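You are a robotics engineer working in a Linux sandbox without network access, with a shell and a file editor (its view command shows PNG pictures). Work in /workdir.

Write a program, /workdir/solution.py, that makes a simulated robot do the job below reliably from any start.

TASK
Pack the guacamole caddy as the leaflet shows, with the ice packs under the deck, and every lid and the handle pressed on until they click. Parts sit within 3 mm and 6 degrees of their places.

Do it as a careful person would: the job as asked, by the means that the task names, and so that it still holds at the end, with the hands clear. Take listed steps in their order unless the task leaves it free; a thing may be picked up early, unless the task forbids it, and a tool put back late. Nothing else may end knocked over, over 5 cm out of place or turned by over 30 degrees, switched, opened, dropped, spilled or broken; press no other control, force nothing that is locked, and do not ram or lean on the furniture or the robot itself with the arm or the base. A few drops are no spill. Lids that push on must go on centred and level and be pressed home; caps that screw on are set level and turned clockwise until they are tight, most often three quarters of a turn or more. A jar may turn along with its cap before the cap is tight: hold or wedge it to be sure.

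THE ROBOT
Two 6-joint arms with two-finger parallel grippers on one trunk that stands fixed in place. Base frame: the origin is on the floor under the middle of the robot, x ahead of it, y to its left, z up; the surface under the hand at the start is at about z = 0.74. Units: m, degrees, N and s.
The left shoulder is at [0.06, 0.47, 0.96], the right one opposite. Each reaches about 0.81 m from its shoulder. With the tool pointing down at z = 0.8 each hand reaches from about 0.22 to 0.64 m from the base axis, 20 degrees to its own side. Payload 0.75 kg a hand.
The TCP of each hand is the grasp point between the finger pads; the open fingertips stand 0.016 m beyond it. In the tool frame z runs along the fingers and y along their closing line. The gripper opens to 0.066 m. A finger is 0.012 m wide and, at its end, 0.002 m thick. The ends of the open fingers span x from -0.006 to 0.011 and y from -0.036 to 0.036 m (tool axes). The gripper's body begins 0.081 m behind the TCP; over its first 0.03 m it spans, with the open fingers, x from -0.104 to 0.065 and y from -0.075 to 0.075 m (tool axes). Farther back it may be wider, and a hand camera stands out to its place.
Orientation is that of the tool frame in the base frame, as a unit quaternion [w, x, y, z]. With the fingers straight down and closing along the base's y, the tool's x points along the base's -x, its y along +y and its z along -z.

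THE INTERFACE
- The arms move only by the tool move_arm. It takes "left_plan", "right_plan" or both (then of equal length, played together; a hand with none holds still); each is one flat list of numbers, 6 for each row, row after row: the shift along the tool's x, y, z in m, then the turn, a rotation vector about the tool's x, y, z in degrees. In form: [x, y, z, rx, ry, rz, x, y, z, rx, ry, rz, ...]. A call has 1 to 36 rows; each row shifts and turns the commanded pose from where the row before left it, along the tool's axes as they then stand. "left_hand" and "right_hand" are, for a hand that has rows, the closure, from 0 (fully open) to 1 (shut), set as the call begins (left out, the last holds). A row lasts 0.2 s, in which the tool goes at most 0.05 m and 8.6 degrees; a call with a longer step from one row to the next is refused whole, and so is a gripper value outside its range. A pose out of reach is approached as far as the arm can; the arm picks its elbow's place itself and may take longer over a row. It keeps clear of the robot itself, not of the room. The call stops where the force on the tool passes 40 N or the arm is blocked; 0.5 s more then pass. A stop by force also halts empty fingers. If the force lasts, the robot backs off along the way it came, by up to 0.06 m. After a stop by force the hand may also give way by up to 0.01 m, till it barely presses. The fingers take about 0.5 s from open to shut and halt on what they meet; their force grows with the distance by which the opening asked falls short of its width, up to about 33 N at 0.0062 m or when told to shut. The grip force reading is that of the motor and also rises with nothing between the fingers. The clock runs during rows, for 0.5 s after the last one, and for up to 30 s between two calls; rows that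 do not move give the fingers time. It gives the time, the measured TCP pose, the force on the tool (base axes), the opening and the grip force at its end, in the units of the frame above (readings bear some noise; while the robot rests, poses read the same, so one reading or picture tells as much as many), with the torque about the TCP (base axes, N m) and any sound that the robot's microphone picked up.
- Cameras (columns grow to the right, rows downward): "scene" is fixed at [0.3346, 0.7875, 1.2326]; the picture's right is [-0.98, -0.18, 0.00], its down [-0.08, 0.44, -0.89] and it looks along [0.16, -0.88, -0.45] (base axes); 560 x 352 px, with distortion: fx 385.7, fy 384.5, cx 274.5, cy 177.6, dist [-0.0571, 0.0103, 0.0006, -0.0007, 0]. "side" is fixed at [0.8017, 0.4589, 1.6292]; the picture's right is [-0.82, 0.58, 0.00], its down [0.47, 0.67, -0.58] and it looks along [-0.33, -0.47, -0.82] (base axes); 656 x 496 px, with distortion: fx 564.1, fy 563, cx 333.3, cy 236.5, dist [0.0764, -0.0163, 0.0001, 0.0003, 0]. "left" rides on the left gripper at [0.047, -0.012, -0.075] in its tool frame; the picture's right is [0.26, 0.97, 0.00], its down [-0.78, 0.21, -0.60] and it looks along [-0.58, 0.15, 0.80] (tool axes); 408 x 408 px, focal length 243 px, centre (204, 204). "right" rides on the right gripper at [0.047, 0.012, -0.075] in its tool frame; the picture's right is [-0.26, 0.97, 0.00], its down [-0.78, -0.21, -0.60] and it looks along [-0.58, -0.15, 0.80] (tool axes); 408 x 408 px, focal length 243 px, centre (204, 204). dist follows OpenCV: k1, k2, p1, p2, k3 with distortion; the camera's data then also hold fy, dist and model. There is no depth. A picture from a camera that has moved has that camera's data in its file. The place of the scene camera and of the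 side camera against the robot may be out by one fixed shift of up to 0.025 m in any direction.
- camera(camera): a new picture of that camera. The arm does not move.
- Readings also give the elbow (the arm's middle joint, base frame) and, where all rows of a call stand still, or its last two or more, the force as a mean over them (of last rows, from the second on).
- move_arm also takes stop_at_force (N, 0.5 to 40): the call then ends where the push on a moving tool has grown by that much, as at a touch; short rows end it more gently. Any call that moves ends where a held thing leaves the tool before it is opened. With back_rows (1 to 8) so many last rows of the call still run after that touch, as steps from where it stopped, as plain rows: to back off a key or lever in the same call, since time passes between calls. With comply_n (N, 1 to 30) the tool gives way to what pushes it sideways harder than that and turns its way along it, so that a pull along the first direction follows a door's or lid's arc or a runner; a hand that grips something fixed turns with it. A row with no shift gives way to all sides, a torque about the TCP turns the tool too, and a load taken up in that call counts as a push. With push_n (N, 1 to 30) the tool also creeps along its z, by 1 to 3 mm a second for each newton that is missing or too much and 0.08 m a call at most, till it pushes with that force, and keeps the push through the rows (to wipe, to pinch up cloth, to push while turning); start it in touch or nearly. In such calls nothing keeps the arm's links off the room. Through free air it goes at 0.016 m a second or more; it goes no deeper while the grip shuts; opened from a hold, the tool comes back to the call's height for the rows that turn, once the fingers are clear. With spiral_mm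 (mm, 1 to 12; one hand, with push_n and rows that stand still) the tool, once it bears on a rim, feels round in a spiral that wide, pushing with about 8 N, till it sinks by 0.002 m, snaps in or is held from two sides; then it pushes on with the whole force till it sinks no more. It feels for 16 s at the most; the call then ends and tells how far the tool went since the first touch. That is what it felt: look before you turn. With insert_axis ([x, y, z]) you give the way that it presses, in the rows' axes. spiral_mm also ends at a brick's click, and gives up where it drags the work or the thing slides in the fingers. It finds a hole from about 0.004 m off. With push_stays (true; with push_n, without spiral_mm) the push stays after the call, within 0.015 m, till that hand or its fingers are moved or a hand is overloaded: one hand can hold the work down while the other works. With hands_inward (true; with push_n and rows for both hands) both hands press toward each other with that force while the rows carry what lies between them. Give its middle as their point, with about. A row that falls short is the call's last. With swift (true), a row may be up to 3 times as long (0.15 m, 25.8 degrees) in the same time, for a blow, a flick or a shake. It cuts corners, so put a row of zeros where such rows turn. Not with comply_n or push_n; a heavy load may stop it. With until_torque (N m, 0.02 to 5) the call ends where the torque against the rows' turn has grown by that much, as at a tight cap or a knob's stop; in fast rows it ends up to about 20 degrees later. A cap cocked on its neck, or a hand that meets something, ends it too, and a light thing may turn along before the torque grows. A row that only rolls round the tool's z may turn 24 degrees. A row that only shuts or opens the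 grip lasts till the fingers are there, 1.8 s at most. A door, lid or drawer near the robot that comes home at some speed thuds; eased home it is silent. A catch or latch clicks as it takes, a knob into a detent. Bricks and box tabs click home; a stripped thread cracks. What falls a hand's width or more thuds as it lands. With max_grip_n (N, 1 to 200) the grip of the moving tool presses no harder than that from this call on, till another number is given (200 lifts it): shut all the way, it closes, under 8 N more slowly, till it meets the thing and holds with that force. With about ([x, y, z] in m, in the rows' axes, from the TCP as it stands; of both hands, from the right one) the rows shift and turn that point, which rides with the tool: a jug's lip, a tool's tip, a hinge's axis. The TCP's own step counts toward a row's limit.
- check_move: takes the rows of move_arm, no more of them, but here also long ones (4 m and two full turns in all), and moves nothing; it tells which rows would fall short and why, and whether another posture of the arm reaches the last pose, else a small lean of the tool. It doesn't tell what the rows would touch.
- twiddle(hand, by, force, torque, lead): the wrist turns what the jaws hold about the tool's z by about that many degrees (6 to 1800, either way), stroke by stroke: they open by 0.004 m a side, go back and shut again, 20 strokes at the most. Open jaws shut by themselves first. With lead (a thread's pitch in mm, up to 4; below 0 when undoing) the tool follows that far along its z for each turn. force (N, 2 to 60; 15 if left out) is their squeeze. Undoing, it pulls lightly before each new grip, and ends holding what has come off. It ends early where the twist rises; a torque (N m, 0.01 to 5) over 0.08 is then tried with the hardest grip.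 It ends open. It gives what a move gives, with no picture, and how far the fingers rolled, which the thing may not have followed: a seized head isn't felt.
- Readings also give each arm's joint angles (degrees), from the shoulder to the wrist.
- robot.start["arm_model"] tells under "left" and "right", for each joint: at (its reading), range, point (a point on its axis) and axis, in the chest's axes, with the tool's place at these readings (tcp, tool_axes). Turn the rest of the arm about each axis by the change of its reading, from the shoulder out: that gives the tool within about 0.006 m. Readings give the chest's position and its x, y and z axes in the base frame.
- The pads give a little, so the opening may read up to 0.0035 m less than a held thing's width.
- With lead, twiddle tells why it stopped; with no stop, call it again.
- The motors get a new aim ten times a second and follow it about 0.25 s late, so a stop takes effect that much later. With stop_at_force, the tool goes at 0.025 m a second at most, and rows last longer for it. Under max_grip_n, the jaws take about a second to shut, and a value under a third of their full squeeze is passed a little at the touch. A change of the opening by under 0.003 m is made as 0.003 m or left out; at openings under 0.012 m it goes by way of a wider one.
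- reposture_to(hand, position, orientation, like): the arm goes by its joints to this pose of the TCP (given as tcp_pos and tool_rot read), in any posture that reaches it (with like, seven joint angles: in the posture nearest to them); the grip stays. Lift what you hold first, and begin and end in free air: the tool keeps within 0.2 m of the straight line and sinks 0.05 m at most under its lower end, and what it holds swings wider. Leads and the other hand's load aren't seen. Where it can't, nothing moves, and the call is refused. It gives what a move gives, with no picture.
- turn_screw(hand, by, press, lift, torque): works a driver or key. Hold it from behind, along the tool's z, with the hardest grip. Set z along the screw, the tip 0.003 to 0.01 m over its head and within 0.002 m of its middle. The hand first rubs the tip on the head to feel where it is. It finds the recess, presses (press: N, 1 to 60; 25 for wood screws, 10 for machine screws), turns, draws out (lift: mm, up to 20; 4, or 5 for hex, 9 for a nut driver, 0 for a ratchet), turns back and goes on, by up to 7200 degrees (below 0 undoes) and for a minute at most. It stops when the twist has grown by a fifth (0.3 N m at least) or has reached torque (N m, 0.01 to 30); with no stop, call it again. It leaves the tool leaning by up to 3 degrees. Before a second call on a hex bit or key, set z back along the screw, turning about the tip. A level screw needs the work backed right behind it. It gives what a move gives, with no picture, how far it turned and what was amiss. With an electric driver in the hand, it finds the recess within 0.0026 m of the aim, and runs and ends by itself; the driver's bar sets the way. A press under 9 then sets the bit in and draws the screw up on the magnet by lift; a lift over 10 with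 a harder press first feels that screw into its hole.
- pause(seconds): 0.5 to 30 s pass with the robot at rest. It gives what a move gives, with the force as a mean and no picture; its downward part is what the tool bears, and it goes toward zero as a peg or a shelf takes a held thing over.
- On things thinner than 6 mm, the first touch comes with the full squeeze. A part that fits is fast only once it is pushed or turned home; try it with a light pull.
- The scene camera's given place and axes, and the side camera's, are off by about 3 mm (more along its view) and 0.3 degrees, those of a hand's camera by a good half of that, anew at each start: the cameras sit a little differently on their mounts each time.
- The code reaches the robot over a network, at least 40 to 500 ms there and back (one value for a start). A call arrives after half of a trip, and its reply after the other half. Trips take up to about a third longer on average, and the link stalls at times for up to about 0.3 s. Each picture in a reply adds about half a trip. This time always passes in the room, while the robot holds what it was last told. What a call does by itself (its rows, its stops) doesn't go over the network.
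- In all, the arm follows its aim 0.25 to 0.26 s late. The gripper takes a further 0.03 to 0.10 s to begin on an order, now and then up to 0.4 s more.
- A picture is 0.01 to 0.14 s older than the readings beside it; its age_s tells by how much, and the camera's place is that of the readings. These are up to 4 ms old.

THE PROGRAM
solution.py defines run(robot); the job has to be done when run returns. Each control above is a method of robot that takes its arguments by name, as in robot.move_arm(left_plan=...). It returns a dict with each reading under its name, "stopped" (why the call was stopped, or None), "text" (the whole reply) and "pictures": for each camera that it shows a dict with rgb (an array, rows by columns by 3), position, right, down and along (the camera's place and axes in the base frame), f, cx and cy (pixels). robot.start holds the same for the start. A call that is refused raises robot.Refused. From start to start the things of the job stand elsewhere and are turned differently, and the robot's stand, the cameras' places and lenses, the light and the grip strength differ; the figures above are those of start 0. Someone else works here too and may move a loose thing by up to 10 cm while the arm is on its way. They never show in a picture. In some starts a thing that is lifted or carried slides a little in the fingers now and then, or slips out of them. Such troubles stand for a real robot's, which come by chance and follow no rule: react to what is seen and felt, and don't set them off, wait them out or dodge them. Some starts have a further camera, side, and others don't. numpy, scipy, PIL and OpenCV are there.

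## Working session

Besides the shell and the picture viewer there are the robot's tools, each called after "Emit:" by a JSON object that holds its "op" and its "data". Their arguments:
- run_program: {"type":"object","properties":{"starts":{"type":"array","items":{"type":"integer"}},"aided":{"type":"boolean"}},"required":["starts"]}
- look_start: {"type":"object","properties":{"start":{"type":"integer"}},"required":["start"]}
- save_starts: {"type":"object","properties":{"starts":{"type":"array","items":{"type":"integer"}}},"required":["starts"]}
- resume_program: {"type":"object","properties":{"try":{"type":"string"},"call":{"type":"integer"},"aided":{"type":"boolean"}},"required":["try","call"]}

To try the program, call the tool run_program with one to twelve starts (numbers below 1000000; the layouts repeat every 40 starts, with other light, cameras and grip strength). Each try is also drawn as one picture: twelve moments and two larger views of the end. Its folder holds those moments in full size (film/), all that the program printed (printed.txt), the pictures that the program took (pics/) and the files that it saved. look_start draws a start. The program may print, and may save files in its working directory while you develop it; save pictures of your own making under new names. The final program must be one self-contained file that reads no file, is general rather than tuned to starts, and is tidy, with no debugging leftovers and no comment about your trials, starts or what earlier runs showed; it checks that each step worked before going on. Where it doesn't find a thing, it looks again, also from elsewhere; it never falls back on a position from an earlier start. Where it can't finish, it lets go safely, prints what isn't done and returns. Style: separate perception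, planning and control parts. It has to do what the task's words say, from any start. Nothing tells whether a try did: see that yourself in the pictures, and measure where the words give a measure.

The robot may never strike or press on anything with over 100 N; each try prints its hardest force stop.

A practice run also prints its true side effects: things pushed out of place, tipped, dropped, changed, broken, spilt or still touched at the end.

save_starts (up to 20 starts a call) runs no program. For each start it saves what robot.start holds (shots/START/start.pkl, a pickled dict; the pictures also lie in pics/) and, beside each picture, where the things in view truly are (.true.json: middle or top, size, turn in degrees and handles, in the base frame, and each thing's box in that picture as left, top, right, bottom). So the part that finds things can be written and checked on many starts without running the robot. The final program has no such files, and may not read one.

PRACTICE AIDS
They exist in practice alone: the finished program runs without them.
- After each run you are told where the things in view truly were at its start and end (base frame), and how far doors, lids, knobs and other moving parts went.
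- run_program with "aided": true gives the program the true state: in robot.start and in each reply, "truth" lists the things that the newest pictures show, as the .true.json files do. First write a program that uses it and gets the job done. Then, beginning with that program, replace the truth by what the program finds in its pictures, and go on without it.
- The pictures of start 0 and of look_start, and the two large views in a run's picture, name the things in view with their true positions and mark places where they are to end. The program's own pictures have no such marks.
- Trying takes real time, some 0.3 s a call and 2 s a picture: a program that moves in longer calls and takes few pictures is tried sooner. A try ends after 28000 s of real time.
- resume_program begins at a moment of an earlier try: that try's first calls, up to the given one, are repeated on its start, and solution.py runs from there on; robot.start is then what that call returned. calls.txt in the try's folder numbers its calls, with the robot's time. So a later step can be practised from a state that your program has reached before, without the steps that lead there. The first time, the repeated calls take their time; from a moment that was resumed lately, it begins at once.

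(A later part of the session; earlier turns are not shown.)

```bash
cd /workdir && cat src/f_arm.py
```

```text
# ======================================================================
# Control: one arm
# ======================================================================


class Linkage:
    """Kinematics of an arm. Angles are in degrees: waist, shoulder, elbow, forearm, pitch, roll."""

    USED = [0, 1, 3, 4, 5, 6]

    def __init__(self, model, chest):
        point = np.array(model["point"])
        upper, fore = point[3] - point[1], point[5] - point[3]
        self.shoulder = np.array(chest) + point[1]
        self.upper, self.fore = np.linalg.norm(upper), np.linalg.norm(fore)
        self.hand = np.linalg.norm(model["tcp"] - point[5])
        self.bend = np.degrees(np.arctan2(upper[:2] @ unit(fore[:2]), upper[2])) - model["at"][1]
        self.links = (0 * Z, self.upper * turn(Y, self.bend)[:, 2], 0 * Z, self.fore * Z, 0 * Z, self.hand * Z)
        self.low, self.high = (np.array(model["range"])[self.USED] + [8, -8]).T
        self.low[[2, 4]] = self.bend + 20, 15
        pose = frame(np.array(chest) + model["tcp"], np.array(model["tool_axes"]).T)
        axes = self.forward(self.solve(pose))[1][3:].T
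        self.signs = np.sign((axes * np.array(model["axis"])[self.USED]).sum(1))

    def forward(self, q):
        """The tool's pose, and how it moves for each radian of each joint."""
        rot, place, axes, points = np.eye(3), self.shoulder, [], []
        for axis, angle, link in zip((Z, Y, Y, Z, Y, Z), q, self.links):
            axes.append(rot @ axis)
            points.append(place)
            rot = rot @ turn(axis, angle)
            place = place + rot @ link
        return frame(place, rot), np.hstack([np.cross(axes, place - np.array(points)), axes]).T

    def solve(self, pose):
        """The elbow-up angles for a pose; one that is too far gets a straight arm."""
        x, y, z = pose[:3, 3] - self.hand * pose[:3, 2] - self.shoulder
        span = np.clip(np.sqrt(x * x + y * y + z * z), 0.05, self.upper + self.fore - MM)
        bearing, slope = np.degrees([np.arctan2(y, x), np.arctan2(np.hypot(x, y), z)])
        up, down = (np.degrees(np.arccos((a * a + span * span - b * b) / (2 * a * span)))
                    for a, b in ((self.upper, self.fore), (self.fore, self.upper)))
        wrist = (turn(Z, bearing) @ turn(Y, slope + down)).T @ pose[:3, :3]
        hand = np.arctan2(wrist[1, 2], wrist[0, 2]), np.arccos(np.clip(wrist[2, 2], -1, 1)), \
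            np.arctan2(wrist[2, 1], -wrist[2, 0])
        return np.array([bearing, slope - up - self.bend, up + down + self.bend, *np.degrees(hand)])

    def slack(self, q):
        """How many degrees the angles stay off the ends of their useful range."""
        return np.minimum(q - self.low, self.high - q).min(-1)


class Friction:
    """Learns by how many degrees each joint's aim has to lead it before it moves.

    The unknowns are the error of the pose believed to be commanded (6), each joint's bias (6) and half its
    dead band (6), how the shoulder's bias and band grow as it leans out (2), and the weight carried (1)."""

    STIFFNESS = np.array([135, 240, 320, 30, 120, 8.0])
    SCATTER = np.array([0.07, 0.13, 0.18, 0.11, 0.15, 0.14])
    PIVOT = np.array([0.35, 0, 1.0])

    def __init__(self, linkage):
        self.linkage = linkage
        self.state = np.r_[np.zeros(6), 0, -0.6, 0, 0.1, -0.3, 0, 0.12, 0.8, 0.35, 0.08, 0.13, 0.08, -0.7, 0.5, 0]
        self.cov = np.diag(np.r_[spread(3, 4, 0.6, 0.3), 0.1, 0.4, 0.3, 0.25, 0.3, 0.1,
                                 0.04, 0.3, 0.1, 0.04, 0.05, 0.04, 0.3, 0.3, 0] ** 2)

    def terms(self, q, way):
        pose, motion = self.linkage.forward(q)
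        lean = np.eye(6)[1] * q[1] / 50
        return np.c_[np.degrees(np.linalg.solve(motion, transport(pose[:3, 3] - self.PIVOT))), np.eye(6),
                     np.diag(way), lean, lean * way, np.degrees(motion[2] / self.STIFFNESS)]

    def lead(self, q, way, push=0):
        """The lead for joints that move this way, with a push downward of so many newtons on top."""
        terms = self.terms(q, way)
        return terms @ self.state - push * terms[:, -1]

    def doubt(self, entries, deviations):
        self.cov[entries, entries] += np.square(deviations)

    def weigh(self, newtons):
        """Starts anew on the weight carried, from a guess."""
        self.state[-1], self.cov[-1], self.cov[:, -1] = newtons, 0, 0
        self.doubt(-1, 0.6 * newtons)

    def learn(self, q, way, shortfall, aim):
        """Takes in by how much the joints that moved fell short, and gives the commanded pose, corrected."""
        rows = self.terms(q, way)[way != 0]
        expected = rows @ self.cov @ rows.T + np.diag(self.SCATTER[way != 0] ** 2)
        limit = 2.5 * np.sqrt(np.diag(expected))
        gain = self.cov @ rows.T @ np.linalg.inv(expected)
        self.state += gain @ np.clip(shortfall[way != 0], -limit, limit)
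        self.cov -= gain @ rows @ self.cov
        aim = nudged(aim, -transport(aim[:3, 3] - self.PIVOT) @ self.state[:6])
        self.state[:6] = 0
        return aim


class Arm:
    """Moves one hand to true poses, making up for the errors of its readings and for friction.

    error holds what the pictures tell: joint offsets (6), a twist of the hand (6), a shift of the
    arm's foot (3) and a small twist that is only valid near the present posture (6)."""

    SPREAD = np.r_[np.radians([1.5, 1.5, 1.5, 2, 2, 2.5]), [1.5 * MM] * 3, np.radians([0.4] * 3), [2 * MM] * 3,
                   [0.6 * MM] * 3, np.radians([0.15] * 3)]

    def __init__(self, robot, side):
        self.robot, self.side = robot, side
        self.linkage = Linkage(robot.start["arm_model"][side], robot.start["chest position"])
        self.friction = Friction(self.linkage)
        self.error = np.zeros(len(self.SPREAD))
        self.clicked, self.stopped, self.peer = False, None, None
        self.read(robot.start)
        hand = self.linkage.forward(self.q)[0]
        self.aim = pointing(hand[:3, 3] + 7 * MM * Z, yaw_of(hand @ frame(rot=turn(Y, 180))))
        self.mount = inverse(hand) @ camera_pose(robot.start["pictures"][side])
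        self.lens, self.cast = self.mount, None

    def read(self, reply):
        q = np.array(reply[self.side + "_joint angles"])[Linkage.USED] * self.linkage.signs
        pose, motion = self.linkage.forward(q)
        shift = np.radians(motion[:3])
        miss = reply[self.side + "_tcp_pos"] - pose[:3, 3]
        self.q = q + shift.T @ np.linalg.solve(shift @ shift.T + 1e-5 * np.eye(3), miss)
        self.width = reply[self.side + "_gripper_width"]
        self.force = np.array(reply[self.side + "_ft_force"])

    def move(self, rows, **options):
        reply = self.robot.move_arm(**{self.side + "_plan": np.ravel(rows).tolist()}, **options)
        self.read(reply)
        self.peer.read(reply)
        self.stopped = reply["stopped"]
        self.clicked |= any(sound in str(reply.get("heard")) for sound in ("snap", "click"))
        if self.stopped or "out of reach" in reply["text"]:
            self.forget_aim()
            return False
        return True

    def forget_aim(self):
        """Starts anew from where the hand is, after the robot has chosen its own aim."""
        self.aim = self.linkage.forward(self.q + self.friction.lead(self.q, np.zeros(6)))[0]
        self.friction.doubt(np.arange(6), spread(4, 6, 0.8, 0.5))

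    def picture(self):
        picture = self.robot.camera(camera=self.side)["pictures"][self.side]
        self.q = self.linkage.solve(camera_pose(picture) @ inverse(self.mount))
        if self.cast is None:
            self.cast = colour_cast(picture)
        return picture

    def locate(self, q):
        """The true pose at these readings, and how it moves with each entry of error."""
        pose, motion = self.linkage.forward(q + np.degrees(self.error[:6]))
        pose = nudged(pose @ nudged(np.eye(4), self.error[6:12]), self.drift())
        return pose, np.hstack([motion, np.kron(np.eye(2), pose[:3, :3]), np.eye(6)[:, :3], np.eye(6)])

    def drift(self):
        return self.error[15:] + np.r_[self.error[12:15], 0, 0, 0]

    def world(self):
        return self.locate(self.q)[0]

    def joints(self, pose):
        pose = nudged(pose, -self.drift()) @ inverse(nudged(np.eye(4), self.error[6:12]))
        return self.linkage.solve(pose) - np.degrees(self.error[:6])

    def path(self, start, end, step):
        """Poses from start to end, about step apart, that turn the way round that the wrist allows."""
        change = self.joints(end) - self.joints(start)
        swing = change[0] - change[5]
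        rest = rotvec(start[:3, :3].T @ turn(Z, -swing) @ end[:3, :3])
        wrists = [pose[:3, 3] - self.linkage.hand * pose[:3, 2] for pose in (start, end)]
        length = max(np.linalg.norm(end[:3, 3] - start[:3, 3]), 0.3 * np.linalg.norm(gap(end, start)[3:]),
                     0.3 * np.radians(abs(swing)) * (abs(swing) > 90))
        poses = []
        for t in np.linspace(0, 1, int(length / step) + 2)[1:]:
            rot = turn(Z, swing * t) @ start[:3, :3] @ spin(rest * t)
            poses.append(frame(wrists[0] + (wrists[1] - wrists[0]) * t + self.linkage.hand * rot[:, 2], rot))
        return poses

    def send(self, aims):
        """Plays a list of joint aims as rows of move_arm; False if they weren't all reached."""
        rows, aim = [], self.aim
        for q in aims:
            step = gap(self.linkage.forward(q)[0], aim)
            count = int(max(np.linalg.norm(step[:3]) / 0.049, np.degrees(np.linalg.norm(step[3:])) / 8.4)) + 1
            for _ in range(count):
                rows.append(np.r_[step[:3] @ aim[:3, :3], np.degrees(step[3:] @ aim[:3, :3])] / count)
                aim = nudged(aim, step / count)
        self.aim = aim
        return all(self.move(chunk) for chunk in np.array_split(rows, (len(rows) + 35) // 36))

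    def drive(self, track, touching=False, push=0):
        """Takes the joints along a track, each aim leading by its friction, and then lets them rest."""
        way, held, ways = np.zeros(6), self.q, []
        for q in track:
            moving = np.abs(q - held) > 0.03
            way, held = np.where(moving, np.sign(q - held), way), np.where(moving, q, held)
            ways.append(way)
        aims = [q + self.friction.lead(q, w, push) for q, w in zip([self.q, *track], [ways[0], *ways])]
        rest = track[-1] + self.friction.lead(track[-1], way * [0.6, 0.5, 0.5, 1, 1, 1])
        self.friction.doubt(np.arange(6, 12), 0.03 + min(0.002 * np.abs(track[-1] - self.q).max(), 0.1))
        if self.send(aims + [aims[-1], rest]):
            short = self.linkage.forward(self.q)[0][2, 3] - self.linkage.forward(track[-1])[0][2, 3]
            if not (push or touching and short > 1.2 * MM):
                self.aim = self.friction.learn(track[-1], way, track[-1] - self.q, self.aim)

    def follow(self, poses, touching=False):
        """Goes through the poses, easing into the last."""
        track = [self.joints(pose) for pose in poses]
        last = track[-1] - ([self.q] + track)[-2]
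        if np.abs(last).max() > 1.5:
            track[-1:] = [track[-1] - last * share for share in (0.4, 0.1, 0)]
        self.drive(track, touching)

    def glide(self, goal, step=0.02):
        self.follow(self.path(self.world(), goal, step))

    def trim(self, goal, focus, size, touching=False, push=0):
        """A short move that brings something of this size, at a point in the tool's frame, to where it is at the goal.

        As each joint that moves adds an error of its own, only those are used that do more good than harm."""
        pose, motion = self.locate(self.q)
        weigh = transport(pose[:3, :3] @ focus) * np.array([1, 1, 0.5, size, size, size])[:, None]
        effect, wanted = weigh @ np.radians(motion[:, :6]), weigh @ gap(goal, pose)
        noise, options = np.square(0.6 * Friction.SCATTER * effect).sum(0), []
        for used in product((0, 1), repeat=6):
            change = np.linalg.lstsq(effect * used, wanted, rcond=None)[0]
            options.append((np.square(effect @ change - wanted).sum() + noise @ used, change))
        change = min(options, key=lambda option: option[0])[1]
        count = int(distance(goal, pose) / (6 * MM)) + 1
        self.drive([self.q + change * (k + 1) / count for k in range(count)], touching, push)

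    def press(self, newtons, point):
        """Pushes straight down through a point of the base frame for a moment, then lets off."""
        pose, motion = self.locate(self.q)
        torque = -(transport(point - pose[:3, 3]) @ motion[:, :6])[2]
        way = np.clip(torque / 0.03, -1, 1)
        aims = [self.q + self.friction.lead(self.q, way) + np.degrees(torque * newtons * share / Friction.STIFFNESS)
                for share in (0, 0.25, 0.5, 0.75, 1, 1, 1, 0.5)]
        self.send(aims + [self.q + self.friction.lead(self.q, way / 2)])

    def grope(self):
        """Bears straight down on what is held, and feels round for the hole that it is meant for."""
        self.move(np.zeros((2, 6)), push_n=6, spiral_mm=6, insert_axis=(-self.world()[2, :3]).tolist())
        self.stopped = None
        self.forget_aim()

    def jaws(self, opening, squeeze=200):
        closure = float(np.clip(1 - opening / WIDEST, 0, 1))
        self.move(np.zeros(6), max_grip_n=squeeze, **{self.side + "_hand": closure})
```

```bash
cd /workdir && cat src/g_hands.py src/h_task.py
```

```text
# ======================================================================
# Control: taking, carrying and setting parts
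# ======================================================================


class Trouble(Exception):
    """A step did not work out; the text says what was seen or felt."""


LOOSE, SETTLED = spread(5, 1, 1, 5), spread(1, 1, 1, 1)
PARKING = {"left": pointing((0.28, 0.38, 1.02)), "right": pointing((0.28, -0.47, 1.02))}
SQUEEZE = {kind: 18 for kind in ("tub", *CUP_HOLES)}
WEIGHTS = {"ice": 1.2, "deck": 1.8, "tub": 2.5, "handle": 1.2}
# Where to aim, against the middle of a seat, as one attempt follows another.
PROBES = np.array([(0, 0, 0)] * 3 + [(1, 1, 0), (-1, -1, 0), (1, -1, 0), (-1, 1, 0)]) * MM
HOVER = 4 * MM
NEAR, FAR = (0.16, 0.22, 0.28), (0.2, 0.25, 0.3)


def misfit(part, goal):
    """How far a part's foot is off a goal sideways, at the worse end."""
    return np.linalg.norm((carry(part.world(), part.ends()) - carry(goal, part.ends()))[:, :2], axis=1).max()


def above(part, goal):
    return (part.world() - goal)[2, 3]


def fault(part, seat):
    """What is wrong with the way that a part sits in its seat; None if nothing is."""
    local = inverse(place_of(seat)) @ part.world()
    aside, high = np.hypot(*local[:2, 3]) / MM, local[2, 3] / MM
    askew = max(tilt_of(local), abs(wrap(yaw_of(local), part.period)) if part.period else 0)
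    if aside > 2.4 or abs(high) > (1.6 if part.kind == "ice" else 2.4) or askew > 4:
        return f"the {part.kind} sits {aside:.1f} mm aside, {high:.1f} mm high and {askew:.0f} degrees askew"
    return None


class Hands:
    """The moves of both hands, each checked by the cameras and the readings."""

    def __init__(self, scene, planner):
        self.scene, self.planner = scene, planner
        self.load = self.last = self.grasp = self.bite = None

    def check(self, arm):
        stopped = arm.stopped
        if stopped:
            arm.move(np.zeros((2, 6)))
        if self.load and self.grasp.arm is arm and arm.width < self.bite - min(4 * MM, self.bite / 2):
            part, self.load = self.load, None
            self.scene.lose(part)
            arm.friction.weigh(0)
            self.lift(arm, 50 * MM)
            raise Trouble(f"the {part.kind} left the fingers")
        if stopped:
            raise Trouble(f"the {arm.side} hand was stopped: {stopped}")

    def travel(self, arm, goal):
        arm.follow(self.planner.route(arm, goal))
        self.check(arm)

    def lift(self, arm, height):
        arm.glide(self.planner.tucked(arm, raised(arm.world(), height)), 8 * MM)
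        self.check(arm)

    def park(self, arm):
        if distance(arm.world(), PARKING[arm.side]) > 0.06:
            self.travel(arm, PARKING[arm.side])

    def sight(self, arm, part):
        """Takes a picture, and tells whether a part was made out in it."""
        view = self.scene.look(arm)
        if part.found and part.seen_in is not view:
            self.scene.recover(view, part)
        return part.seen_in is view

    def visit(self, arm, point, ranges):
        """Takes a hand's camera to a new place that shows a point, and gives that hand; None if there is none."""
        if self.load and self.grasp.arm is arm:
            arm = arm.peer
        else:
            self.park(arm.peer)
        pose = next((pose for pose in self.planner.viewpoints(arm, point, ranges)
                     if distance(pose, arm.world()) > 60 * MM), None)
        if pose is None:
            return None
        if arm.width < WIDEST - 3 * MM:
            self.lift(arm, 20 * MM)
            arm.jaws(WIDEST)
        self.travel(arm, pose)
        return arm

    def seek(self, part):
        """Looks for a part from one viewpoint after another, and makes sure of a find from a second one."""
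        scene = self.scene
        for arm, point in self.planner.round(part.centre()):
            if part.found:
                return
            if not (arm := self.visit(arm, point, FAR)):
                continue
            views = [scene.look(arm)]
            if not part.found:
                scene.search(views, part, scene.fallen, 0.72)
            if part.found and (arm := self.visit(self.planner.nearer(part.centre()), part.centre(), NEAR)):
                views.append(scene.look(arm))
                scene.lose(part)
                scene.search(views, part, scene.fallen, 0.7)
        if not part.found:
            raise Trouble(f"the {part.kind} is nowhere to be seen")

    def settle(self, arm, goal, focus, size, within):
        """Trims a hand's pose by its readings."""
        for _ in range(4):
            step = gap(goal @ frame(focus), arm.world() @ frame(focus))
            if np.linalg.norm(step * [1, 1, 0.3, size / 2, size / 2, size]) < within:
                break
            arm.trim(goal, focus, size)
            self.check(arm)

    def seize(self, part, grasp):
        """Closes a hand on a part, looking twice on the way in."""
        arm, grip, planned = grasp.arm, grasp.grip, part.world()
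        self.park(arm.peer)
        arm.jaws(grip.opening * MM)
        brink = part.shape.high[2] - grip.floor * MM
        self.travel(arm, raised(planned @ grasp.hold, brink + 50 * MM))
        self.scene.loosen(part)
        seen = False
        for height in (brink + 8 * MM, 0):
            seen |= self.sight(arm, part)
            if part.missed or not (seen or height):
                self.scene.lose(part)
                raise Trouble(f"the {part.kind} is not where it was")
            if (np.abs(gap(part.world(), planned)) > spread(15, 15, 12, 12 if part.period else 360)).any():
                raise Trouble(f"the {part.kind} has moved")
            arm.glide(raised(part.world() @ grasp.hold, height), 8 * MM)
            self.check(arm)
            self.scene.shake(part, SETTLED)
        self.settle(arm, part.world() @ grasp.hold, 0 * Z, 0.03, 1.2 * MM)
        arm.jaws(0, SQUEEZE.get(part.kind, 200))
        if not -5 * MM < arm.width - grip.width * MM < 3 * MM:
            bite = arm.width
            arm.jaws(grip.opening * MM)
            self.scene.shake(part, LOOSE)
            raise Trouble(f"the fingers closed to {bite / MM:.0f} mm on the {part.kind}")
        self.load = self.last = part
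        self.grasp, self.bite, arm.clicked = grasp, arm.width, False
        arm.friction.weigh(WEIGHTS.get(part.kind, 0.5))
        self.scene.pinch(part, arm, grasp.hold)

    def take(self, part, grasp):
        self.seize(part, grasp)
        self.lift(grasp.arm, 45 * MM)
        self.scene.slip(part)
        self.sight(grasp.arm, part)

    def release(self, parent=None):
        """Opens the fingers a little, and draws them up and away."""
        part, (_, arm, grip, _), self.load = self.load, self.grasp, None
        self.scene.attach(part, parent)
        self.scene.shake(part, SETTLED)
        arm.friction.weigh(0)
        arm.jaws((grip.width + (3 if part.kind == "ice" else 7)) * MM)
        self.lift(arm, part.shape.high[2] - grip.floor * MM + 45 * MM)

    def watch(self, carrier):
        """Lets the other hand's camera look on, as long as it is in doubt how the load stands to its carrier."""
        part, arm = self.load, self.grasp.arm.peer
        for _ in range(3):
            pose = None
            if part.doubt(self.scene.between(part, carrier)) > 0.7 * MM:
                pose = self.planner.lookout(arm, part, carrier)
            if pose is None:
                return
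            if arm.width < WIDEST - 3 * MM:
                arm.jaws(WIDEST)
            if distance(pose, arm.world()) > MM:
                self.travel(arm, pose)
            self.sight(arm, part)

    def align(self, carrier, goal, height):
        """Brings the load over its goal, till a picture shows that it is there."""
        part, arm = self.load, self.grasp.arm
        for _ in range(5):
            self.settle(arm, raised(goal(), height) @ inverse(part.local), part.local[:3, 3], part.size, 0.5 * MM)
            self.scene.slip(part, 0.3)
            self.sight(arm, part)
            self.watch(carrier)
            if misfit(part, goal()) < 0.7 * MM:
                return
            if misfit(part, goal()) > 20 * MM:
                raise Trouble(f"the {carrier.kind} has moved")

    def sink(self, goal, mouth):
        """Lowers the load onto its goal in short steps, till it is there or sticks. Below mouth it is guided."""
        part, arm, stalls = self.load, self.grasp.arm, 0
        left = above(part, goal)
        while left > 0.5 * MM:
            aim = raised(goal, max(left - 6 * MM, -MM)) @ inverse(part.local)
            arm.trim(aim, part.local[:3, 3], part.size, True, 2 * stalls)
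            self.check(arm)
            before, left = left, above(part, goal)
            if before - left < MM:
                stalls += 1
                if left < 1.5 * MM or stalls > (3 if left < mouth else misfit(part, goal) < 1.2 * MM):
                    break

    def snap(self, goal):
        """Presses the load on, harder each time, till it has clicked. Without a click it must at least be home."""
        part, arm = self.load, self.grasp.arm
        for newtons in (9, 14, 20, 26, 32):
            if not arm.clicked:
                arm.press(newtons, part.world()[:3, 3])
                self.check(arm)
        return arm.clicked or above(part, goal) < 0.5 * MM

    def approach(self, place, depth):
        """Brings the load to just over a place, and gives the likeness of the place that it is turned to."""
        part, grasp = self.load, self.grasp
        like = self.planner.setting(grasp._replace(hold=inverse(part.local)), part, place())[1]
        if like is None:
            like = self.planner.setting(grasp, part, place())[1]
        if like is None:
            raise Trouble(f"the {part.kind} can't be brought there as it is held")
        self.park(grasp.arm.peer)
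        self.travel(grasp.arm, raised(place() @ like, depth + 30 * MM) @ inverse(part.local))
        self.scene.slip(part)
        self.sight(grasp.arm, part)
        return like

    def set_down(self, spot):
        """Stands the load on the table."""
        part, arm = self.load, self.grasp.arm
        goal = spot @ self.approach(lambda: spot, 0)
        arm.glide(raised(goal, HOVER) @ inverse(part.local), 8 * MM)
        self.sink(goal, np.inf)
        if above(part, goal) > 8 * MM:
            raise Trouble(f"the {part.kind} met something {above(part, goal) / MM:.0f} mm above the table")
        self.release()
        self.scene.stand(part, 2 * SETTLED)
        self.sight(arm, part)

    def attempt(self, seat, goal):
        """Lowers the load into a seat once, and tells whether it went home."""
        part, arm, near = self.load, self.grasp.arm, min(seat.depth / 3, 3 * MM)
        arm.glide(raised(goal(), seat.depth + HOVER) @ inverse(part.local), 8 * MM)
        self.check(arm)
        self.align(seat.carrier, goal, seat.depth + HOVER)
        self.sink(goal(), seat.depth - 3 * MM)
        self.scene.shake(self.scene.base, spread(1, 0, 0, 0.4))
        if seat.snaps:
            return (arm.clicked or above(part, goal()) < seat.depth - 2.5 * MM) and self.snap(goal())
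        if part.kind == "ice" and near < above(part, goal()) < seat.depth + HOVER:
            arm.grope()
            self.scene.shake(self.scene.base, spread(4, 0, 0, 1.5))
            self.check(arm)
        return above(part, goal()) < near

    def insert(self, seat):
        """Sets the load into a seat, lifting it for another attempt if it catches on the edge, and lets go."""
        part = self.load
        self.scene.shake(self.scene.base, spread(0.5, 0, 0, 0.2))
        like = self.approach(lambda: place_of(seat), seat.depth)
        self.watch(seat.carrier)
        for probe in PROBES:
            if self.attempt(seat, lambda: place_of(seat) @ frame(probe) @ like):
                return self.release(self.scene.base)
            self.scene.slip(part)
        raise Trouble(f"the {part.kind} sticks {above(part, place_of(seat)) / MM:.0f} mm above its place")

    def seated(self, part, seat):
        """Whether a part that isn't held is in its seat: by its look, or by the click if the seat has a catch."""
        if seat.snaps:
            return self.grasp.arm.clicked and self.last is part and distance(part.world(), place_of(seat)) < 8 * MM
        return not fault(part, seat)

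    def verify(self, part, seat):
        """Makes sure that a part sits in its seat, and notes that it does."""
        arm, scene = self.grasp.arm, self.scene
        scene.attach(part, scene.base)
        if seat.snaps and arm.clicked:
            yaw = yaw_of(inverse(place_of(seat)) @ part.world())
            scene.tie(part, seat.carrier, seat.pose @ flat(0, 0, 0, yaw - wrap(yaw, part.period or 1)))
            return
        seen = self.sight(arm, part)
        for _ in range(2):
            if not seen or fault(part, seat):
                scene.shake(part, SETTLED)
                seen = self.visit(arm, part.centre(), NEAR) and self.sight(arm, part)
        if not seen:
            scene.lose(part)
            raise Trouble(f"the {part.kind} is not to be seen in its place")
        if fault(part, seat):
            raise Trouble(fault(part, seat))
        scene.level(part, seat.carrier, seat.pose[2, 3])

    def draw(self, base, grasp, goal):
        """Slides the base over the board by its wall."""
        arm = grasp.arm
        self.seize(base, grasp)
        poses = [raised(pose, 1.5 * MM) for pose in self.planner.sweep(base.world(), goal, 18)] + [goal]
        arm.follow([pose @ inverse(base.local) for pose in poses], touching=True)
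        self.check(arm)
        self.release()
        self.scene.stand(base, LOOSE / 2)
        self.sight(arm, base)


# ======================================================================
# The job
# ======================================================================

PATIENCE = 8
SURVEY = {"left": [(0.26, 0.06, 1.05, 0, 0), (0.43, 0.06, 1.0, -10, 18), (0.48, 0.27, 1.0, 0, 14), (0.26, 0.33, 1.05, 0, 0)],
          "right": [(0.26, -0.45, 1.05, 0, 0), (0.48, -0.46, 1.0, 0, 14), (0.46, -0.2, 1.0, 10, 14), (0.26, -0.2, 1.05, 0, 0)]}


class Packer:
    """Works through the leaflet, one step at a time; each step starts from whatever the last one left."""

    def __init__(self, robot):
        self.robot, self.left, self.right = robot, Arm(robot, "left"), Arm(robot, "right")
        self.left.peer, self.right.peer = self.right, self.left
        self.scene = Scene([self.left, self.right])
        self.planner = Planner(self.scene)
        self.hands = Hands(self.scene, self.planner)
        self.seats, self.packed = leaflet(self.scene), []
        self.part, self.berth, self.failures = None, None, 0

    def survey(self):
        views = []
        for arm in self.scene.arms:
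            for x, y, z, azimuth, pitch in SURVEY[arm.side]:
                arm.glide(self.planner.tucked(arm, pointing((x, y, z), azimuth, pitch)), 0.04)
                views.append(View(arm, arm.picture()))
        self.scene.open_with(views)
        for part in self.scene.parts:
            with suppress(Trouble):
                self.hands.seek(part)

    def stage(self, part, grasps, goal, bodies, limit=np.inf):
        """Puts a part on the table, from where the right hand brings it to a goal for less than limit; else False."""
        plan = self.planner.relay(part, grasps, self.right, goal, bodies)
        if plan is None or plan[2] > limit:
            return False
        if self.hands.load is not part:
            self.hands.take(part, plan[0])
        self.hands.set_down(plan[1])
        return True

    def put_aside(self):
        """Frees the hand that holds something."""
        part, grasp = self.hands.load, self.hands.grasp
        if part is self.scene.base:
            self.hands.release()
            self.scene.stand(part)
            return
        seat = next(seat for seat in self.seats[len(self.packed):] if seat.kind == part.kind)
        if not self.stage(part, [grasp], self.foresee(seat), []):
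            raise Trouble(f"there is no room to put the {part.kind} down")

    def foresee(self, seat):
        """About where a seat will be once the base is in reach and the parts below it are in."""
        if seat.carrier is self.scene.base:
            return (self.planner.reserved[-1][1] if self.berth is None else seat.carrier.world()) @ seat.pose
        return self.foresee(next(each for each in self.seats if each.kind == seat.carrier.kind)) @ seat.pose

    def fetch_base(self):
        """One step toward having the base within the right hand's reach: clears a part away, or draws the base."""
        base = self.scene.base
        for part in (self.hands.last or base, base):
            self.hands.seek(part)
        berth, blocking = self.planner.berth(self.right, base)
        self.planner.reserved = [(base.shape, pose) for pose in self.planner.sweep(base.world(), berth)]
        if blocking:
            part = blocking[0]
            goal = self.foresee(next(seat for seat in self.seats if seat.kind == part.kind))
            if not self.stage(part, self.planner.grasps(part, self.scene.arms), goal, []):
                raise Trouble(f"the {part.kind} can't be cleared away")
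            return
        grasp = self.planner.transfer(base, self.planner.grasps(base, [self.right]), berth)
        if grasp is None:
            raise Trouble("the base can't be reached")
        self.hands.draw(base, grasp, berth)
        self.planner.reserved, self.berth = [], base.world()

    def pick_up(self, part, seat):
        """Takes a part for its seat, or first puts it where it is easier to take from."""
        goal, grasps = place_of(seat), self.planner.grasps(part, self.scene.arms)
        grasp = self.planner.transfer(part, grasps, goal)
        limit = grasp.cost - 2 if grasp else np.inf
        if limit > 9 and self.stage(part, grasps, goal, self.scene.bodies(part), limit):
            return
        if grasp is None:
            if distance(self.scene.base.world(), self.berth) > 25 * MM:
                self.berth = None
            raise Trouble(f"the {part.kind} can't be reached")
        self.hands.take(part, grasp)

    def fill(self, seat):
        """One step toward filling a seat: brings a part into it, or nearer."""
        part = self.part = self.part or min((each for each in self.scene.of_kind(seat.kind) if each not in self.packed),
                                            key=lambda each: (not each.found, each.world()[0, 3]))
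        self.hands.seek(part)
        if not self.hands.load and not self.hands.seated(part, seat):
            self.pick_up(part, seat)
            if not self.hands.load:
                return
        if self.hands.load:
            self.hands.insert(seat)
        self.hands.verify(part, seat)
        self.packed.append(part)
        self.part, self.failures = None, 0

    def step(self):
        seat, load = self.seats[len(self.packed)], self.hands.load
        if self.scene.ground is None:
            self.survey()
        elif load and (self.failures % 2 == 0 or load is not self.part):
            self.put_aside()
        elif self.berth is None:
            self.fetch_base()
        else:
            self.fill(seat)

    def work(self):
        while len(self.packed) < len(self.seats) and self.failures < PATIENCE:
            try:
                self.step()
            except (Trouble, self.robot.Refused) as trouble:
                print(f"Trying again: {trouble}")
                self.failures += 1

    def finish(self):
        """Leaves the hands empty and clear, and says what is left undone."""
        for action in (self.put_aside, self.hands.release):
            if self.hands.load:
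                with suppress(Trouble, self.robot.Refused):
                    action()
        for arm in self.scene.arms:
            with suppress(Trouble, self.robot.Refused):
                self.hands.park(arm)
        undone = [seat.kind for seat in self.seats[len(self.packed):]]
        print(f"Not packed: {', '.join(undone)}." if undone else "The caddy is packed.")


def run(robot):
    packer = Packer(robot)
    packer.work()
    packer.finish()
```

```bash
cd /workdir && cat src/d_scene.py
```

```text
# ======================================================================
# Perception: what is known of the whole scene
# ======================================================================


SLIP = np.r_[0.6 * MM, 0.1 * MM, 0.6 * MM, np.radians([0.5, 1.5, 0.3])]


class Part:
    """A part of the kit. Its pose is kept against its parent: the room (None), a hand or the caddy's base."""

    def __init__(self, kind):
        self.kind, self.shape, self.period = kind, SHAPES[kind], PERIODS.get(kind, 0)
        self.mark = MARKS.get(kind, self.shape)
        self.size, self.colour = self.shape.high[1], self.mark.colour
        self.parent = self.seen_in = None
        self.local, self.found, self.missed = flat(0.5, 0, BOARD), False, False

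    def world(self):
        return self.local if self.parent is None else self.parent.world() @ self.local

    def nudge(self, step):
        """Corrects its pose. A round part is never spun about its axis, as no picture can tell that."""
        axis = self.local[:3, 2] * (self.period == 0)
        self.local = nudged(self.local, step - np.r_[0, 0, 0, axis * (axis @ step[3:])])

    def centre(self):
        return carry(self.world(), self.shape.middle)

    def toppled(self):
        return tilt_of(self.world()) > 50

    def ends(self):
        """The two ends of its foot, or twice its middle if it is round."""
        return np.outer(SIDES, Y) * self.size * (self.period > 0)

    def doubt(self, cov):
        """By how much an end may be off sideways, given the covariance of its pose."""
        levers = [transport(self.world()[:3, :3] @ end)[:2] for end in self.ends()]
        return np.sqrt(max(np.trace(lever @ cov @ lever.T) for lever in levers))


class Scene:
    """One Kalman filter over the errors of both arms' readings and the poses of all parts."""

    def __init__(self, arms):
        self.arms, self.parts, self.ground = arms, [Part(kind) for kind in KIT], None
        ends = np.cumsum([0] + [len(Arm.SPREAD)] * len(arms) + [6] * len(self.parts))
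        self.slots = {body: np.arange(a, b) for body, a, b in zip(arms + self.parts, ends, ends[1:])}
        self.cov = np.diag(np.r_[np.tile(Arm.SPREAD, len(arms)), np.zeros(6 * len(self.parts))] ** 2)
        self.postures = {arm: arm.q for arm in arms}
        self.base, self.views = self.of_kind("base")[0], {}

    def of_kind(self, kind):
        return [part for part in self.parts if part.kind == kind]

    def bodies(self, *without):
        return [(part.shape, part.world()) for part in self.parts if part.found and part not in without]

    def around(self, arm, *without):
        """The parts, and the other hand."""
        return self.bodies(*without) + [(SHAPES["hand"], arm.peer.world())]

    def save(self):
        return (self.cov.copy(), [arm.error.copy() for arm in self.arms],
                [(part.parent, part.local, part.found) for part in self.parts])

    def restore(self, state):
        self.cov = state[0].copy()
        for arm, error in zip(self.arms, state[1]):
            arm.error = error.copy()
        for part, place in zip(self.parts, state[2]):
            part.parent, part.local, part.found = place

    def locate(self, body, q=None):
        """The pose of a hand, a part or the room, and how it moves with each entry of the state."""
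        motion = np.zeros((6, len(self.cov)))
        if body is None:
            return np.eye(4), motion
        if body in self.arms:
            pose, motion[:, self.slots[body]] = body.locate(body.q if q is None else q)
            return pose, motion
        above, motion = self.locate(body.parent)
        pose = above @ body.local
        motion = transport(pose[:3, 3] - above[:3, 3]) @ motion
        motion[:, self.slots[body]] += np.kron(np.eye(2), above[:3, :3])
        return pose, motion

    def relate(self, part, body, q=None):
        """The poses of a part and of a body, and how the part moves against the body."""
        (pose, motion), (other, others) = self.locate(part), self.locate(body, q)
        return pose, other, motion - transport(pose[:3, 3] - other[:3, 3]) @ others

    def between(self, part, body):
        """The covariance of a part's pose against a body."""
        motion = self.relate(part, body)[2]
        return motion @ self.cov @ motion.T

    def correct(self, part, body, local, info, pull=0, q=None):
        """Takes in a measurement of a part's pose against a body; info is its inverse covariance."""
        total = np.zeros(len(self.cov))
        for _ in range(2):
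            pose, other, motion = self.relate(part, body, q)
            gain = self.cov @ motion.T @ np.linalg.inv(np.eye(6) + info @ motion @ self.cov @ motion.T)
            step = gain @ (pull + info @ (gap(other @ local, pose) + motion @ total)) - total
            total += step
            for arm in self.arms:
                arm.error += step[self.slots[arm]]
            for each in self.parts:
                each.nudge(step[self.slots[each]])
        self.cov -= gain @ info @ motion @ self.cov
        self.cov = (self.cov + self.cov.T) / 2

    def shake(self, body, deviations):
        """Allows that a part has moved against its parent, or a hand against its readings (base axes)."""
        axes = np.eye(3) if body in self.arms else self.locate(body.parent)[0][:3, :3].T
        noise, slots = np.kron(np.eye(2), axes) * deviations, self.slots[body][-6:]
        self.cov[np.ix_(slots, slots)] += noise @ noise.T

    def age(self, arm, q):
        """Lets what was learnt at the last posture fade with the way that the arm has come."""
        keep = np.exp(-np.abs(q - self.postures[arm]).max() / 40 - 0.02)
        slots, self.postures[arm] = self.slots[arm][-6:], q
        arm.error[-6:] *= keep
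        self.cov[slots] *= keep
        self.cov[:, slots] *= keep
        self.shake(arm, Arm.SPREAD[-6:] * np.sqrt(1 - keep ** 2))

    def attach(self, part, parent):
        for arm in self.arms:
            self.age(arm, arm.q)
        pose, above, motion = self.relate(part, parent)
        change = np.eye(len(self.cov))
        change[self.slots[part]] = np.kron(np.eye(2), above[:3, :3].T) @ motion
        self.cov = change @ self.cov @ change.T
        part.parent, part.local = parent, inverse(above) @ pose

    def pinch(self, part, arm, hold):
        """Lets a part ride on a hand whose fingers have drawn it to their middle and squared it, as in hold."""
        self.attach(part, arm)
        self.shake(part, spread(1.5, 0.5, 0.7, 1.5))
        hand = arm.world()
        rows = (np.kron(np.eye(2), hand[:3, :3].T) @ transport((hand - part.world())[:3, 3]))[[1, 5]]
        self.correct(part, arm, inverse(hold), rows.T @ np.diag([0.4 * MM, np.radians(1)] ** np.array(-2.0)) @ rows)

    def slip(self, part, scale=1):
        """Allows that a held part has slid between the pads, or swung about their closing line."""
        noise, slots = transport(part.local[:3, 3] - 10 * MM * Z) * SLIP * scale, self.slots[part]
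        self.cov[np.ix_(slots, slots)] += noise @ noise.T

    def assume(self, part, pose, deviations):
        """Starts anew on a part: it stands in the room at about this pose."""
        part.parent, part.local, part.found = None, pose, True
        self.cov[self.slots[part]] = self.cov[:, self.slots[part]] = 0
        self.shake(part, deviations)

    def lose(self, part):
        self.assume(part, part.world(), np.zeros(6))
        part.found = False

    def level(self, part, carrier, height):
        """Takes in that a part rests level on a carrier, at this height."""
        local = inverse(carrier.world()) @ part.world()
        info = np.diag(spread(1000, 0.3, 0.3, 1000) ** -2)
        self.correct(part, carrier, flat(*local[:2, 3], height, yaw_of(local)), info)

    def tie(self, part, carrier, local):
        """Takes in that a part has clicked into its place on a carrier."""
        self.shake(part, spread(3, 3, 3, 3))
        self.correct(part, carrier, local, np.diag(spread(0.3, 0.3, 0.3, 0.5) ** -2))

    def loosen(self, part):
        """Allows that a part has been pushed a little since it was last seen."""
        tilt = min(tilt_of(part.world()), 20)
        self.shake(part, spread(3, 0.5 + tilt / 8, 0.5 + tilt / 4, 3))

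    def resting(self, part, x, y, yaw):
        """How a part lies at this place, on the board, on the table or across the edge, and how sure that is."""
        pose, level, unsure = flat(x, y, BOARD, yaw), spread(15, 0.3, 0.2, 15), spread(15, 5, 9, 15)
        if part.kind == "deck":
            return flat(x, y, BOARD + 4 * MM, yaw), spread(15, 8, 1, 15)
        if self.ground is None or part.kind in ("base", "handle"):
            return pose, level
        beyond = self.ground.beyond(pose[:3, 3])
        outward, over = self.ground.board[:3, beyond.argmax()], beyond.max()
        outward = outward * np.sign(outward @ (pose - self.ground.board)[:3, 3])
        radius = (part.shape.points[part.shape.points[:, 2] < MM] @ pose[:3, :3].T @ outward).max()
        if over < 0:
            return pose, level if over < -10 * MM else unsure
        if over > radius:
            return flat(x, y, TABLE, yaw), level if over > radius + 10 * MM else unsure
        slope = np.arcsin(min((BOARD - TABLE) / (over + radius), 0.5))
        return nudged(pose, np.r_[-over * np.tan(slope) * Z, np.cross(Z, outward) * slope]), unsure

    def stand(self, part, within=np.inf):
        """Starts anew on a part that rests about where it is thought to be."""
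        pose, deviations = self.resting(part, *part.world()[:2, 3], yaw_of(part.world()))
        self.assume(part, pose, np.minimum(deviations, within))

    def hidden(self, view, part, pose):
        """The pixels that tell nothing of a part there, as others stand before it or have its colour."""
        mask = np.zeros(view.free.shape, bool)
        for other in self.parts:
            if other.found and other is not part:
                nearer = distance(other.world(), view.pose) < distance(pose, view.pose)
                if nearer or other.parent is part or other.colour == part.colour:
                    mask |= view.silhouette(other.shape, other.world())
        return mask

    def measure(self, view, part, start=None):
        """The best fit of a part to a picture, near where it is expected; None if the picture can't tell."""
        pose, hand, motion = self.relate(part, view.arm, view.q)
        view.pose, cov = hand @ view.arm.lens, motion @ self.cov @ motion.T + 1e-12 * np.eye(6)
        if sample(view.free, view.project(carry(pose, part.shape.hull))).mean() < 0.05:
            return None
        doubt = np.sqrt(cov[0, 0] + cov[1, 1])
        if start is None and doubt > max(0.1 * part.size, distance(pose, view.pose) / 60) and part.parent is None:
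            swing = 2.5 * np.degrees(np.sqrt(cov[5, 5])) * (part.period > 0)
            start, share, _ = view.match(part.mark, pose, 2.5 * doubt, swing, self.hidden(view, part, pose))
            if share < 0.4:
                return None
        start, others = pose if start is None else start, self.around(view.arm, part)
        fit = view.fit(part.shape, pose, cov, start, others)
        if fit and fit.support < 0.8:
            again = view.fit(part.shape, pose, cov, fit.pose, others, least=8)
            fit = again if again and again.support > fit.support else fit
        return fit

    def accept(self, view, part, fit):
        self.correct(part, view.arm, view.arm.lens @ inverse(view.pose) @ fit.pose, fit.info, fit.pull, view.q)
        view.pose, part.seen_in, part.missed = view.arm.locate(view.q)[0] @ view.arm.lens, view, False

    def refit(self, view, part, first, allow, amount):
        """A clearly better fit than the first, once a greater move has been allowed for; else the first."""
        before = self.save()
        allow(part, amount)
        fit = self.measure(view, part)
        if fit and fit.support > max(first.support + 0.03, 0.72) and fit.count > 0.7 * first.count:
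            return fit
        self.restore(before)
        return first

    def track(self, view, part, least):
        """Learns from a known part in a picture, or notes that it should show there and doesn't."""
        fit = self.measure(view, part)
        if fit and part.parent in self.arms:
            fit = self.refit(view, part, fit, self.slip, 8)
        part.missed = bool(fit) and fit.support < 0.55 and fit.count > 30
        if fit and fit.support > least:
            self.accept(view, part, fit)

    def recover(self, view, part):
        """Tries again on a part that didn't fit where it was expected."""
        first = self.measure(view, part)
        for deviations in (spread(4, 4, 6, 6), spread(10, 10, 15, 15)) if first else ():
            fit = self.refit(view, part, first, self.shake, deviations)
            if fit is not first:
                return self.accept(view, part, fit)

    def patches(self, view, part, mark, height):
        """Where a mark's colour shows and no other part accounts for it, taking it to be at this height."""
        places = view.ground(height)
        patches = (view.chance[mark.colour] * view.free > 0.5) & self.within(places)
        for other in self.parts:
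            if other.found and other is not part and other.colour == mark.colour:
                patches &= ~grown(view.silhouette(other.shape, other.world()), 3)
        _, _, stats, centres = cv2.connectedComponentsWithStats(np.uint8(grown(~grown(~patches, 1), 2)))
        area = np.sort(mark.high - mark.low)[1:].prod()
        for index in np.argsort(-stats[1:, 4])[:6] + 1:
            place = places[round(centres[index, 1]), round(centres[index, 0])]
            if stats[index, 4] > 0.15 * area * (view.focal / np.linalg.norm(place - view.pose[:3, 3])) ** 2:
                yield place

    def standing(self, view, part):
        """Guesses at where a part stands on the board or the table, each with how far it may be off."""
        length = (part.mark.high - part.mark.low).max()
        for place in self.patches(view, part, part.mark, BOARD + part.mark.middle[2]):
            pose = self.resting(part, *place[:2], 0)[0]
            hidden = self.hidden(view, part, pose)
            rough = view.match(part.mark, flat(*pose[:3, 3]), 0.4 * length, min(part.period / 2, 90), hidden)[0]
            nearest = yaw_of(part.world()) + wrap(yaw_of(rough) - yaw_of(part.world()), 180)
            for yaw in range(0, max(part.period, 1), 180):
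                pose = self.resting(part, *rough[:2, 3], nearest + yaw)[0]
                pose, share, contrast = view.match(part.mark, pose, 0.15 * length, 10 * (part.period > 0), hidden)
                if share > 0.6 and contrast > 0.2 and self.within(pose[:3, 3]):
                    yield self.resting(part, *pose[:2, 3], yaw_of(pose))

    def fallen(self, view, part):
        """Guesses at a part that fell: below where it was last, or anywhere on top of others, upright or toppled."""
        last, deviations = part.world(), spread(7, 9, 9, 9)
        for drop in np.arange(0, last[2, 3] - TABLE + 6 * MM, 12 * MM):
            yield raised(last, -drop), deviations
        marks = dict.fromkeys([part.mark, part.shape if part.kind == "tub" else part.mark])
        for mark, tip, level in product(marks, [0, *FALLS.get(part.kind, [])], TABLE + np.arange(6, 100, 25) * MM):
            attitude = frame(rot=turn(Y, tip))
            attitude = frame(-carry(attitude, mark.middle)) @ attitude
            period, length = 360 if tip % 180 else part.period, (mark.high - mark.low).max()
            for place in self.patches(view, part, mark, level - carry(attitude, part.shape.points)[:, 2].min()):
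                hidden = self.hidden(view, part, frame(place))
                rough = view.match(mark, frame(place) @ attitude, 0.4 * length, min(period / 2, 90), hidden)[0]
                for yaw in range(0, max(period, 1), 180):
                    pose = swung(rough, carry(rough, mark.middle), yaw)
                    pose, share, contrast = view.match(mark, pose, 0.15 * length, 15 * (period > 0), hidden)
                    if share > 0.5 and contrast > 0.1:
                        yield pose, deviations

    def within(self, places):
        """Whether places lie on the work area: the board, and the table before and beside it."""
        x, y = places[..., 0], places[..., 1]
        if self.ground is None:
            return (0.15 < x) & (x < 0.8) & (np.abs(y) < 0.8)
        beyond = self.ground.beyond(places)
        return (x > 0.15) & ((beyond[..., 0] < 0) | (x < self.ground.board[0, 3])) & (beyond[..., 1] < 0.15)

    def search(self, views, part, guesses, least):
        """Finds a part by the guess that fits some pictures best. What was known of it stays if none does."""
        before, results = self.save(), []
        for view, pose, deviations in [(view, *guess) for view in views for guess in guesses(view, part)]:
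            self.assume(part, pose, deviations)
            fit = self.measure(view, part, pose)
            if fit and fit.support > least and not self.crowds(part, fit.pose):
                self.accept(view, part, fit)
                fits = [fit]
                for other in views:
                    if other is not view and (fit := self.measure(other, part)):
                        fits.append(fit)
                        if fit.support > least:
                            self.accept(other, part, fit)
                results.append((merit(fits), self.save()))
            self.restore(before)
        best, state = max(results, key=lambda result: result[0], default=(0, None))
        if best > 0:
            self.restore(state)
        part.seen_in = views[-1] if best > 0 else None

    def crowds(self, part, pose):
        """Whether a part at this pose would share its room with one of its own colour."""
        return any(other.shape.distance(carry(inverse(other.world()) @ pose, part.shape.points)).min() < -3 * MM
                   for other in self.parts if other.found and other is not part and other.colour == part.colour)

    def turn_to(self, view):
        for arm in self.arms:
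            self.age(arm, view.q if arm is view.arm else arm.q)
        view.refresh()
        self.views[view.arm] = view

    def study(self, view, least):
        """Updates the scene from a picture: fits the parts that are known, and seeks the rest."""
        self.turn_to(view)
        known = [part for part in self.parts if part.found]
        for part in known:
            self.track(view, part, least)
        for part in known:
            if part.missed and part.parent is None:
                self.track(view, part, least)
                if part.missed:
                    self.search([view], part, self.standing, least + 0.06)
        for kind in dict.fromkeys(KIT):
            for part in [part for part in self.of_kind(kind) if not part.found]:
                self.search([view], part, self.standing, least + 0.06)
                if not part.found:
                    break

    def look(self, arm):
        view = View(arm, arm.picture())
        self.study(view, 0.63)
        return view

    def agreement(self, view):
        """How well the scene explains a picture."""
        self.turn_to(view)
        return merit(self.measure(view, part) for part in self.parts if part.found)

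    def open_with(self, views):
        """Works through the first pictures. As one early misfit can mislead all others, it does so in several orders."""
        for arm in self.arms:
            arm.lens = fit_lens([view for view in views if view.arm is arm])
        blank, trials = self.save(), []
        for order in (views, views[::-1], views[2::3] + views[1::3] + views[::3]):
            self.restore(blank)
            for view in order:
                self.study(view, 0.78)
            trials.append((sum(map(self.agreement, views)), self.save()))
        self.restore(max(trials, key=lambda trial: trial[0])[1])
        self.ground = Ground(views, self.bodies())
        self.cov *= 4
        for part in self.parts:
            if part.found:
                self.stand(part)
        for view in views:
            self.study(view, 0.68)
        self.ground = Ground(views, self.bodies())
```

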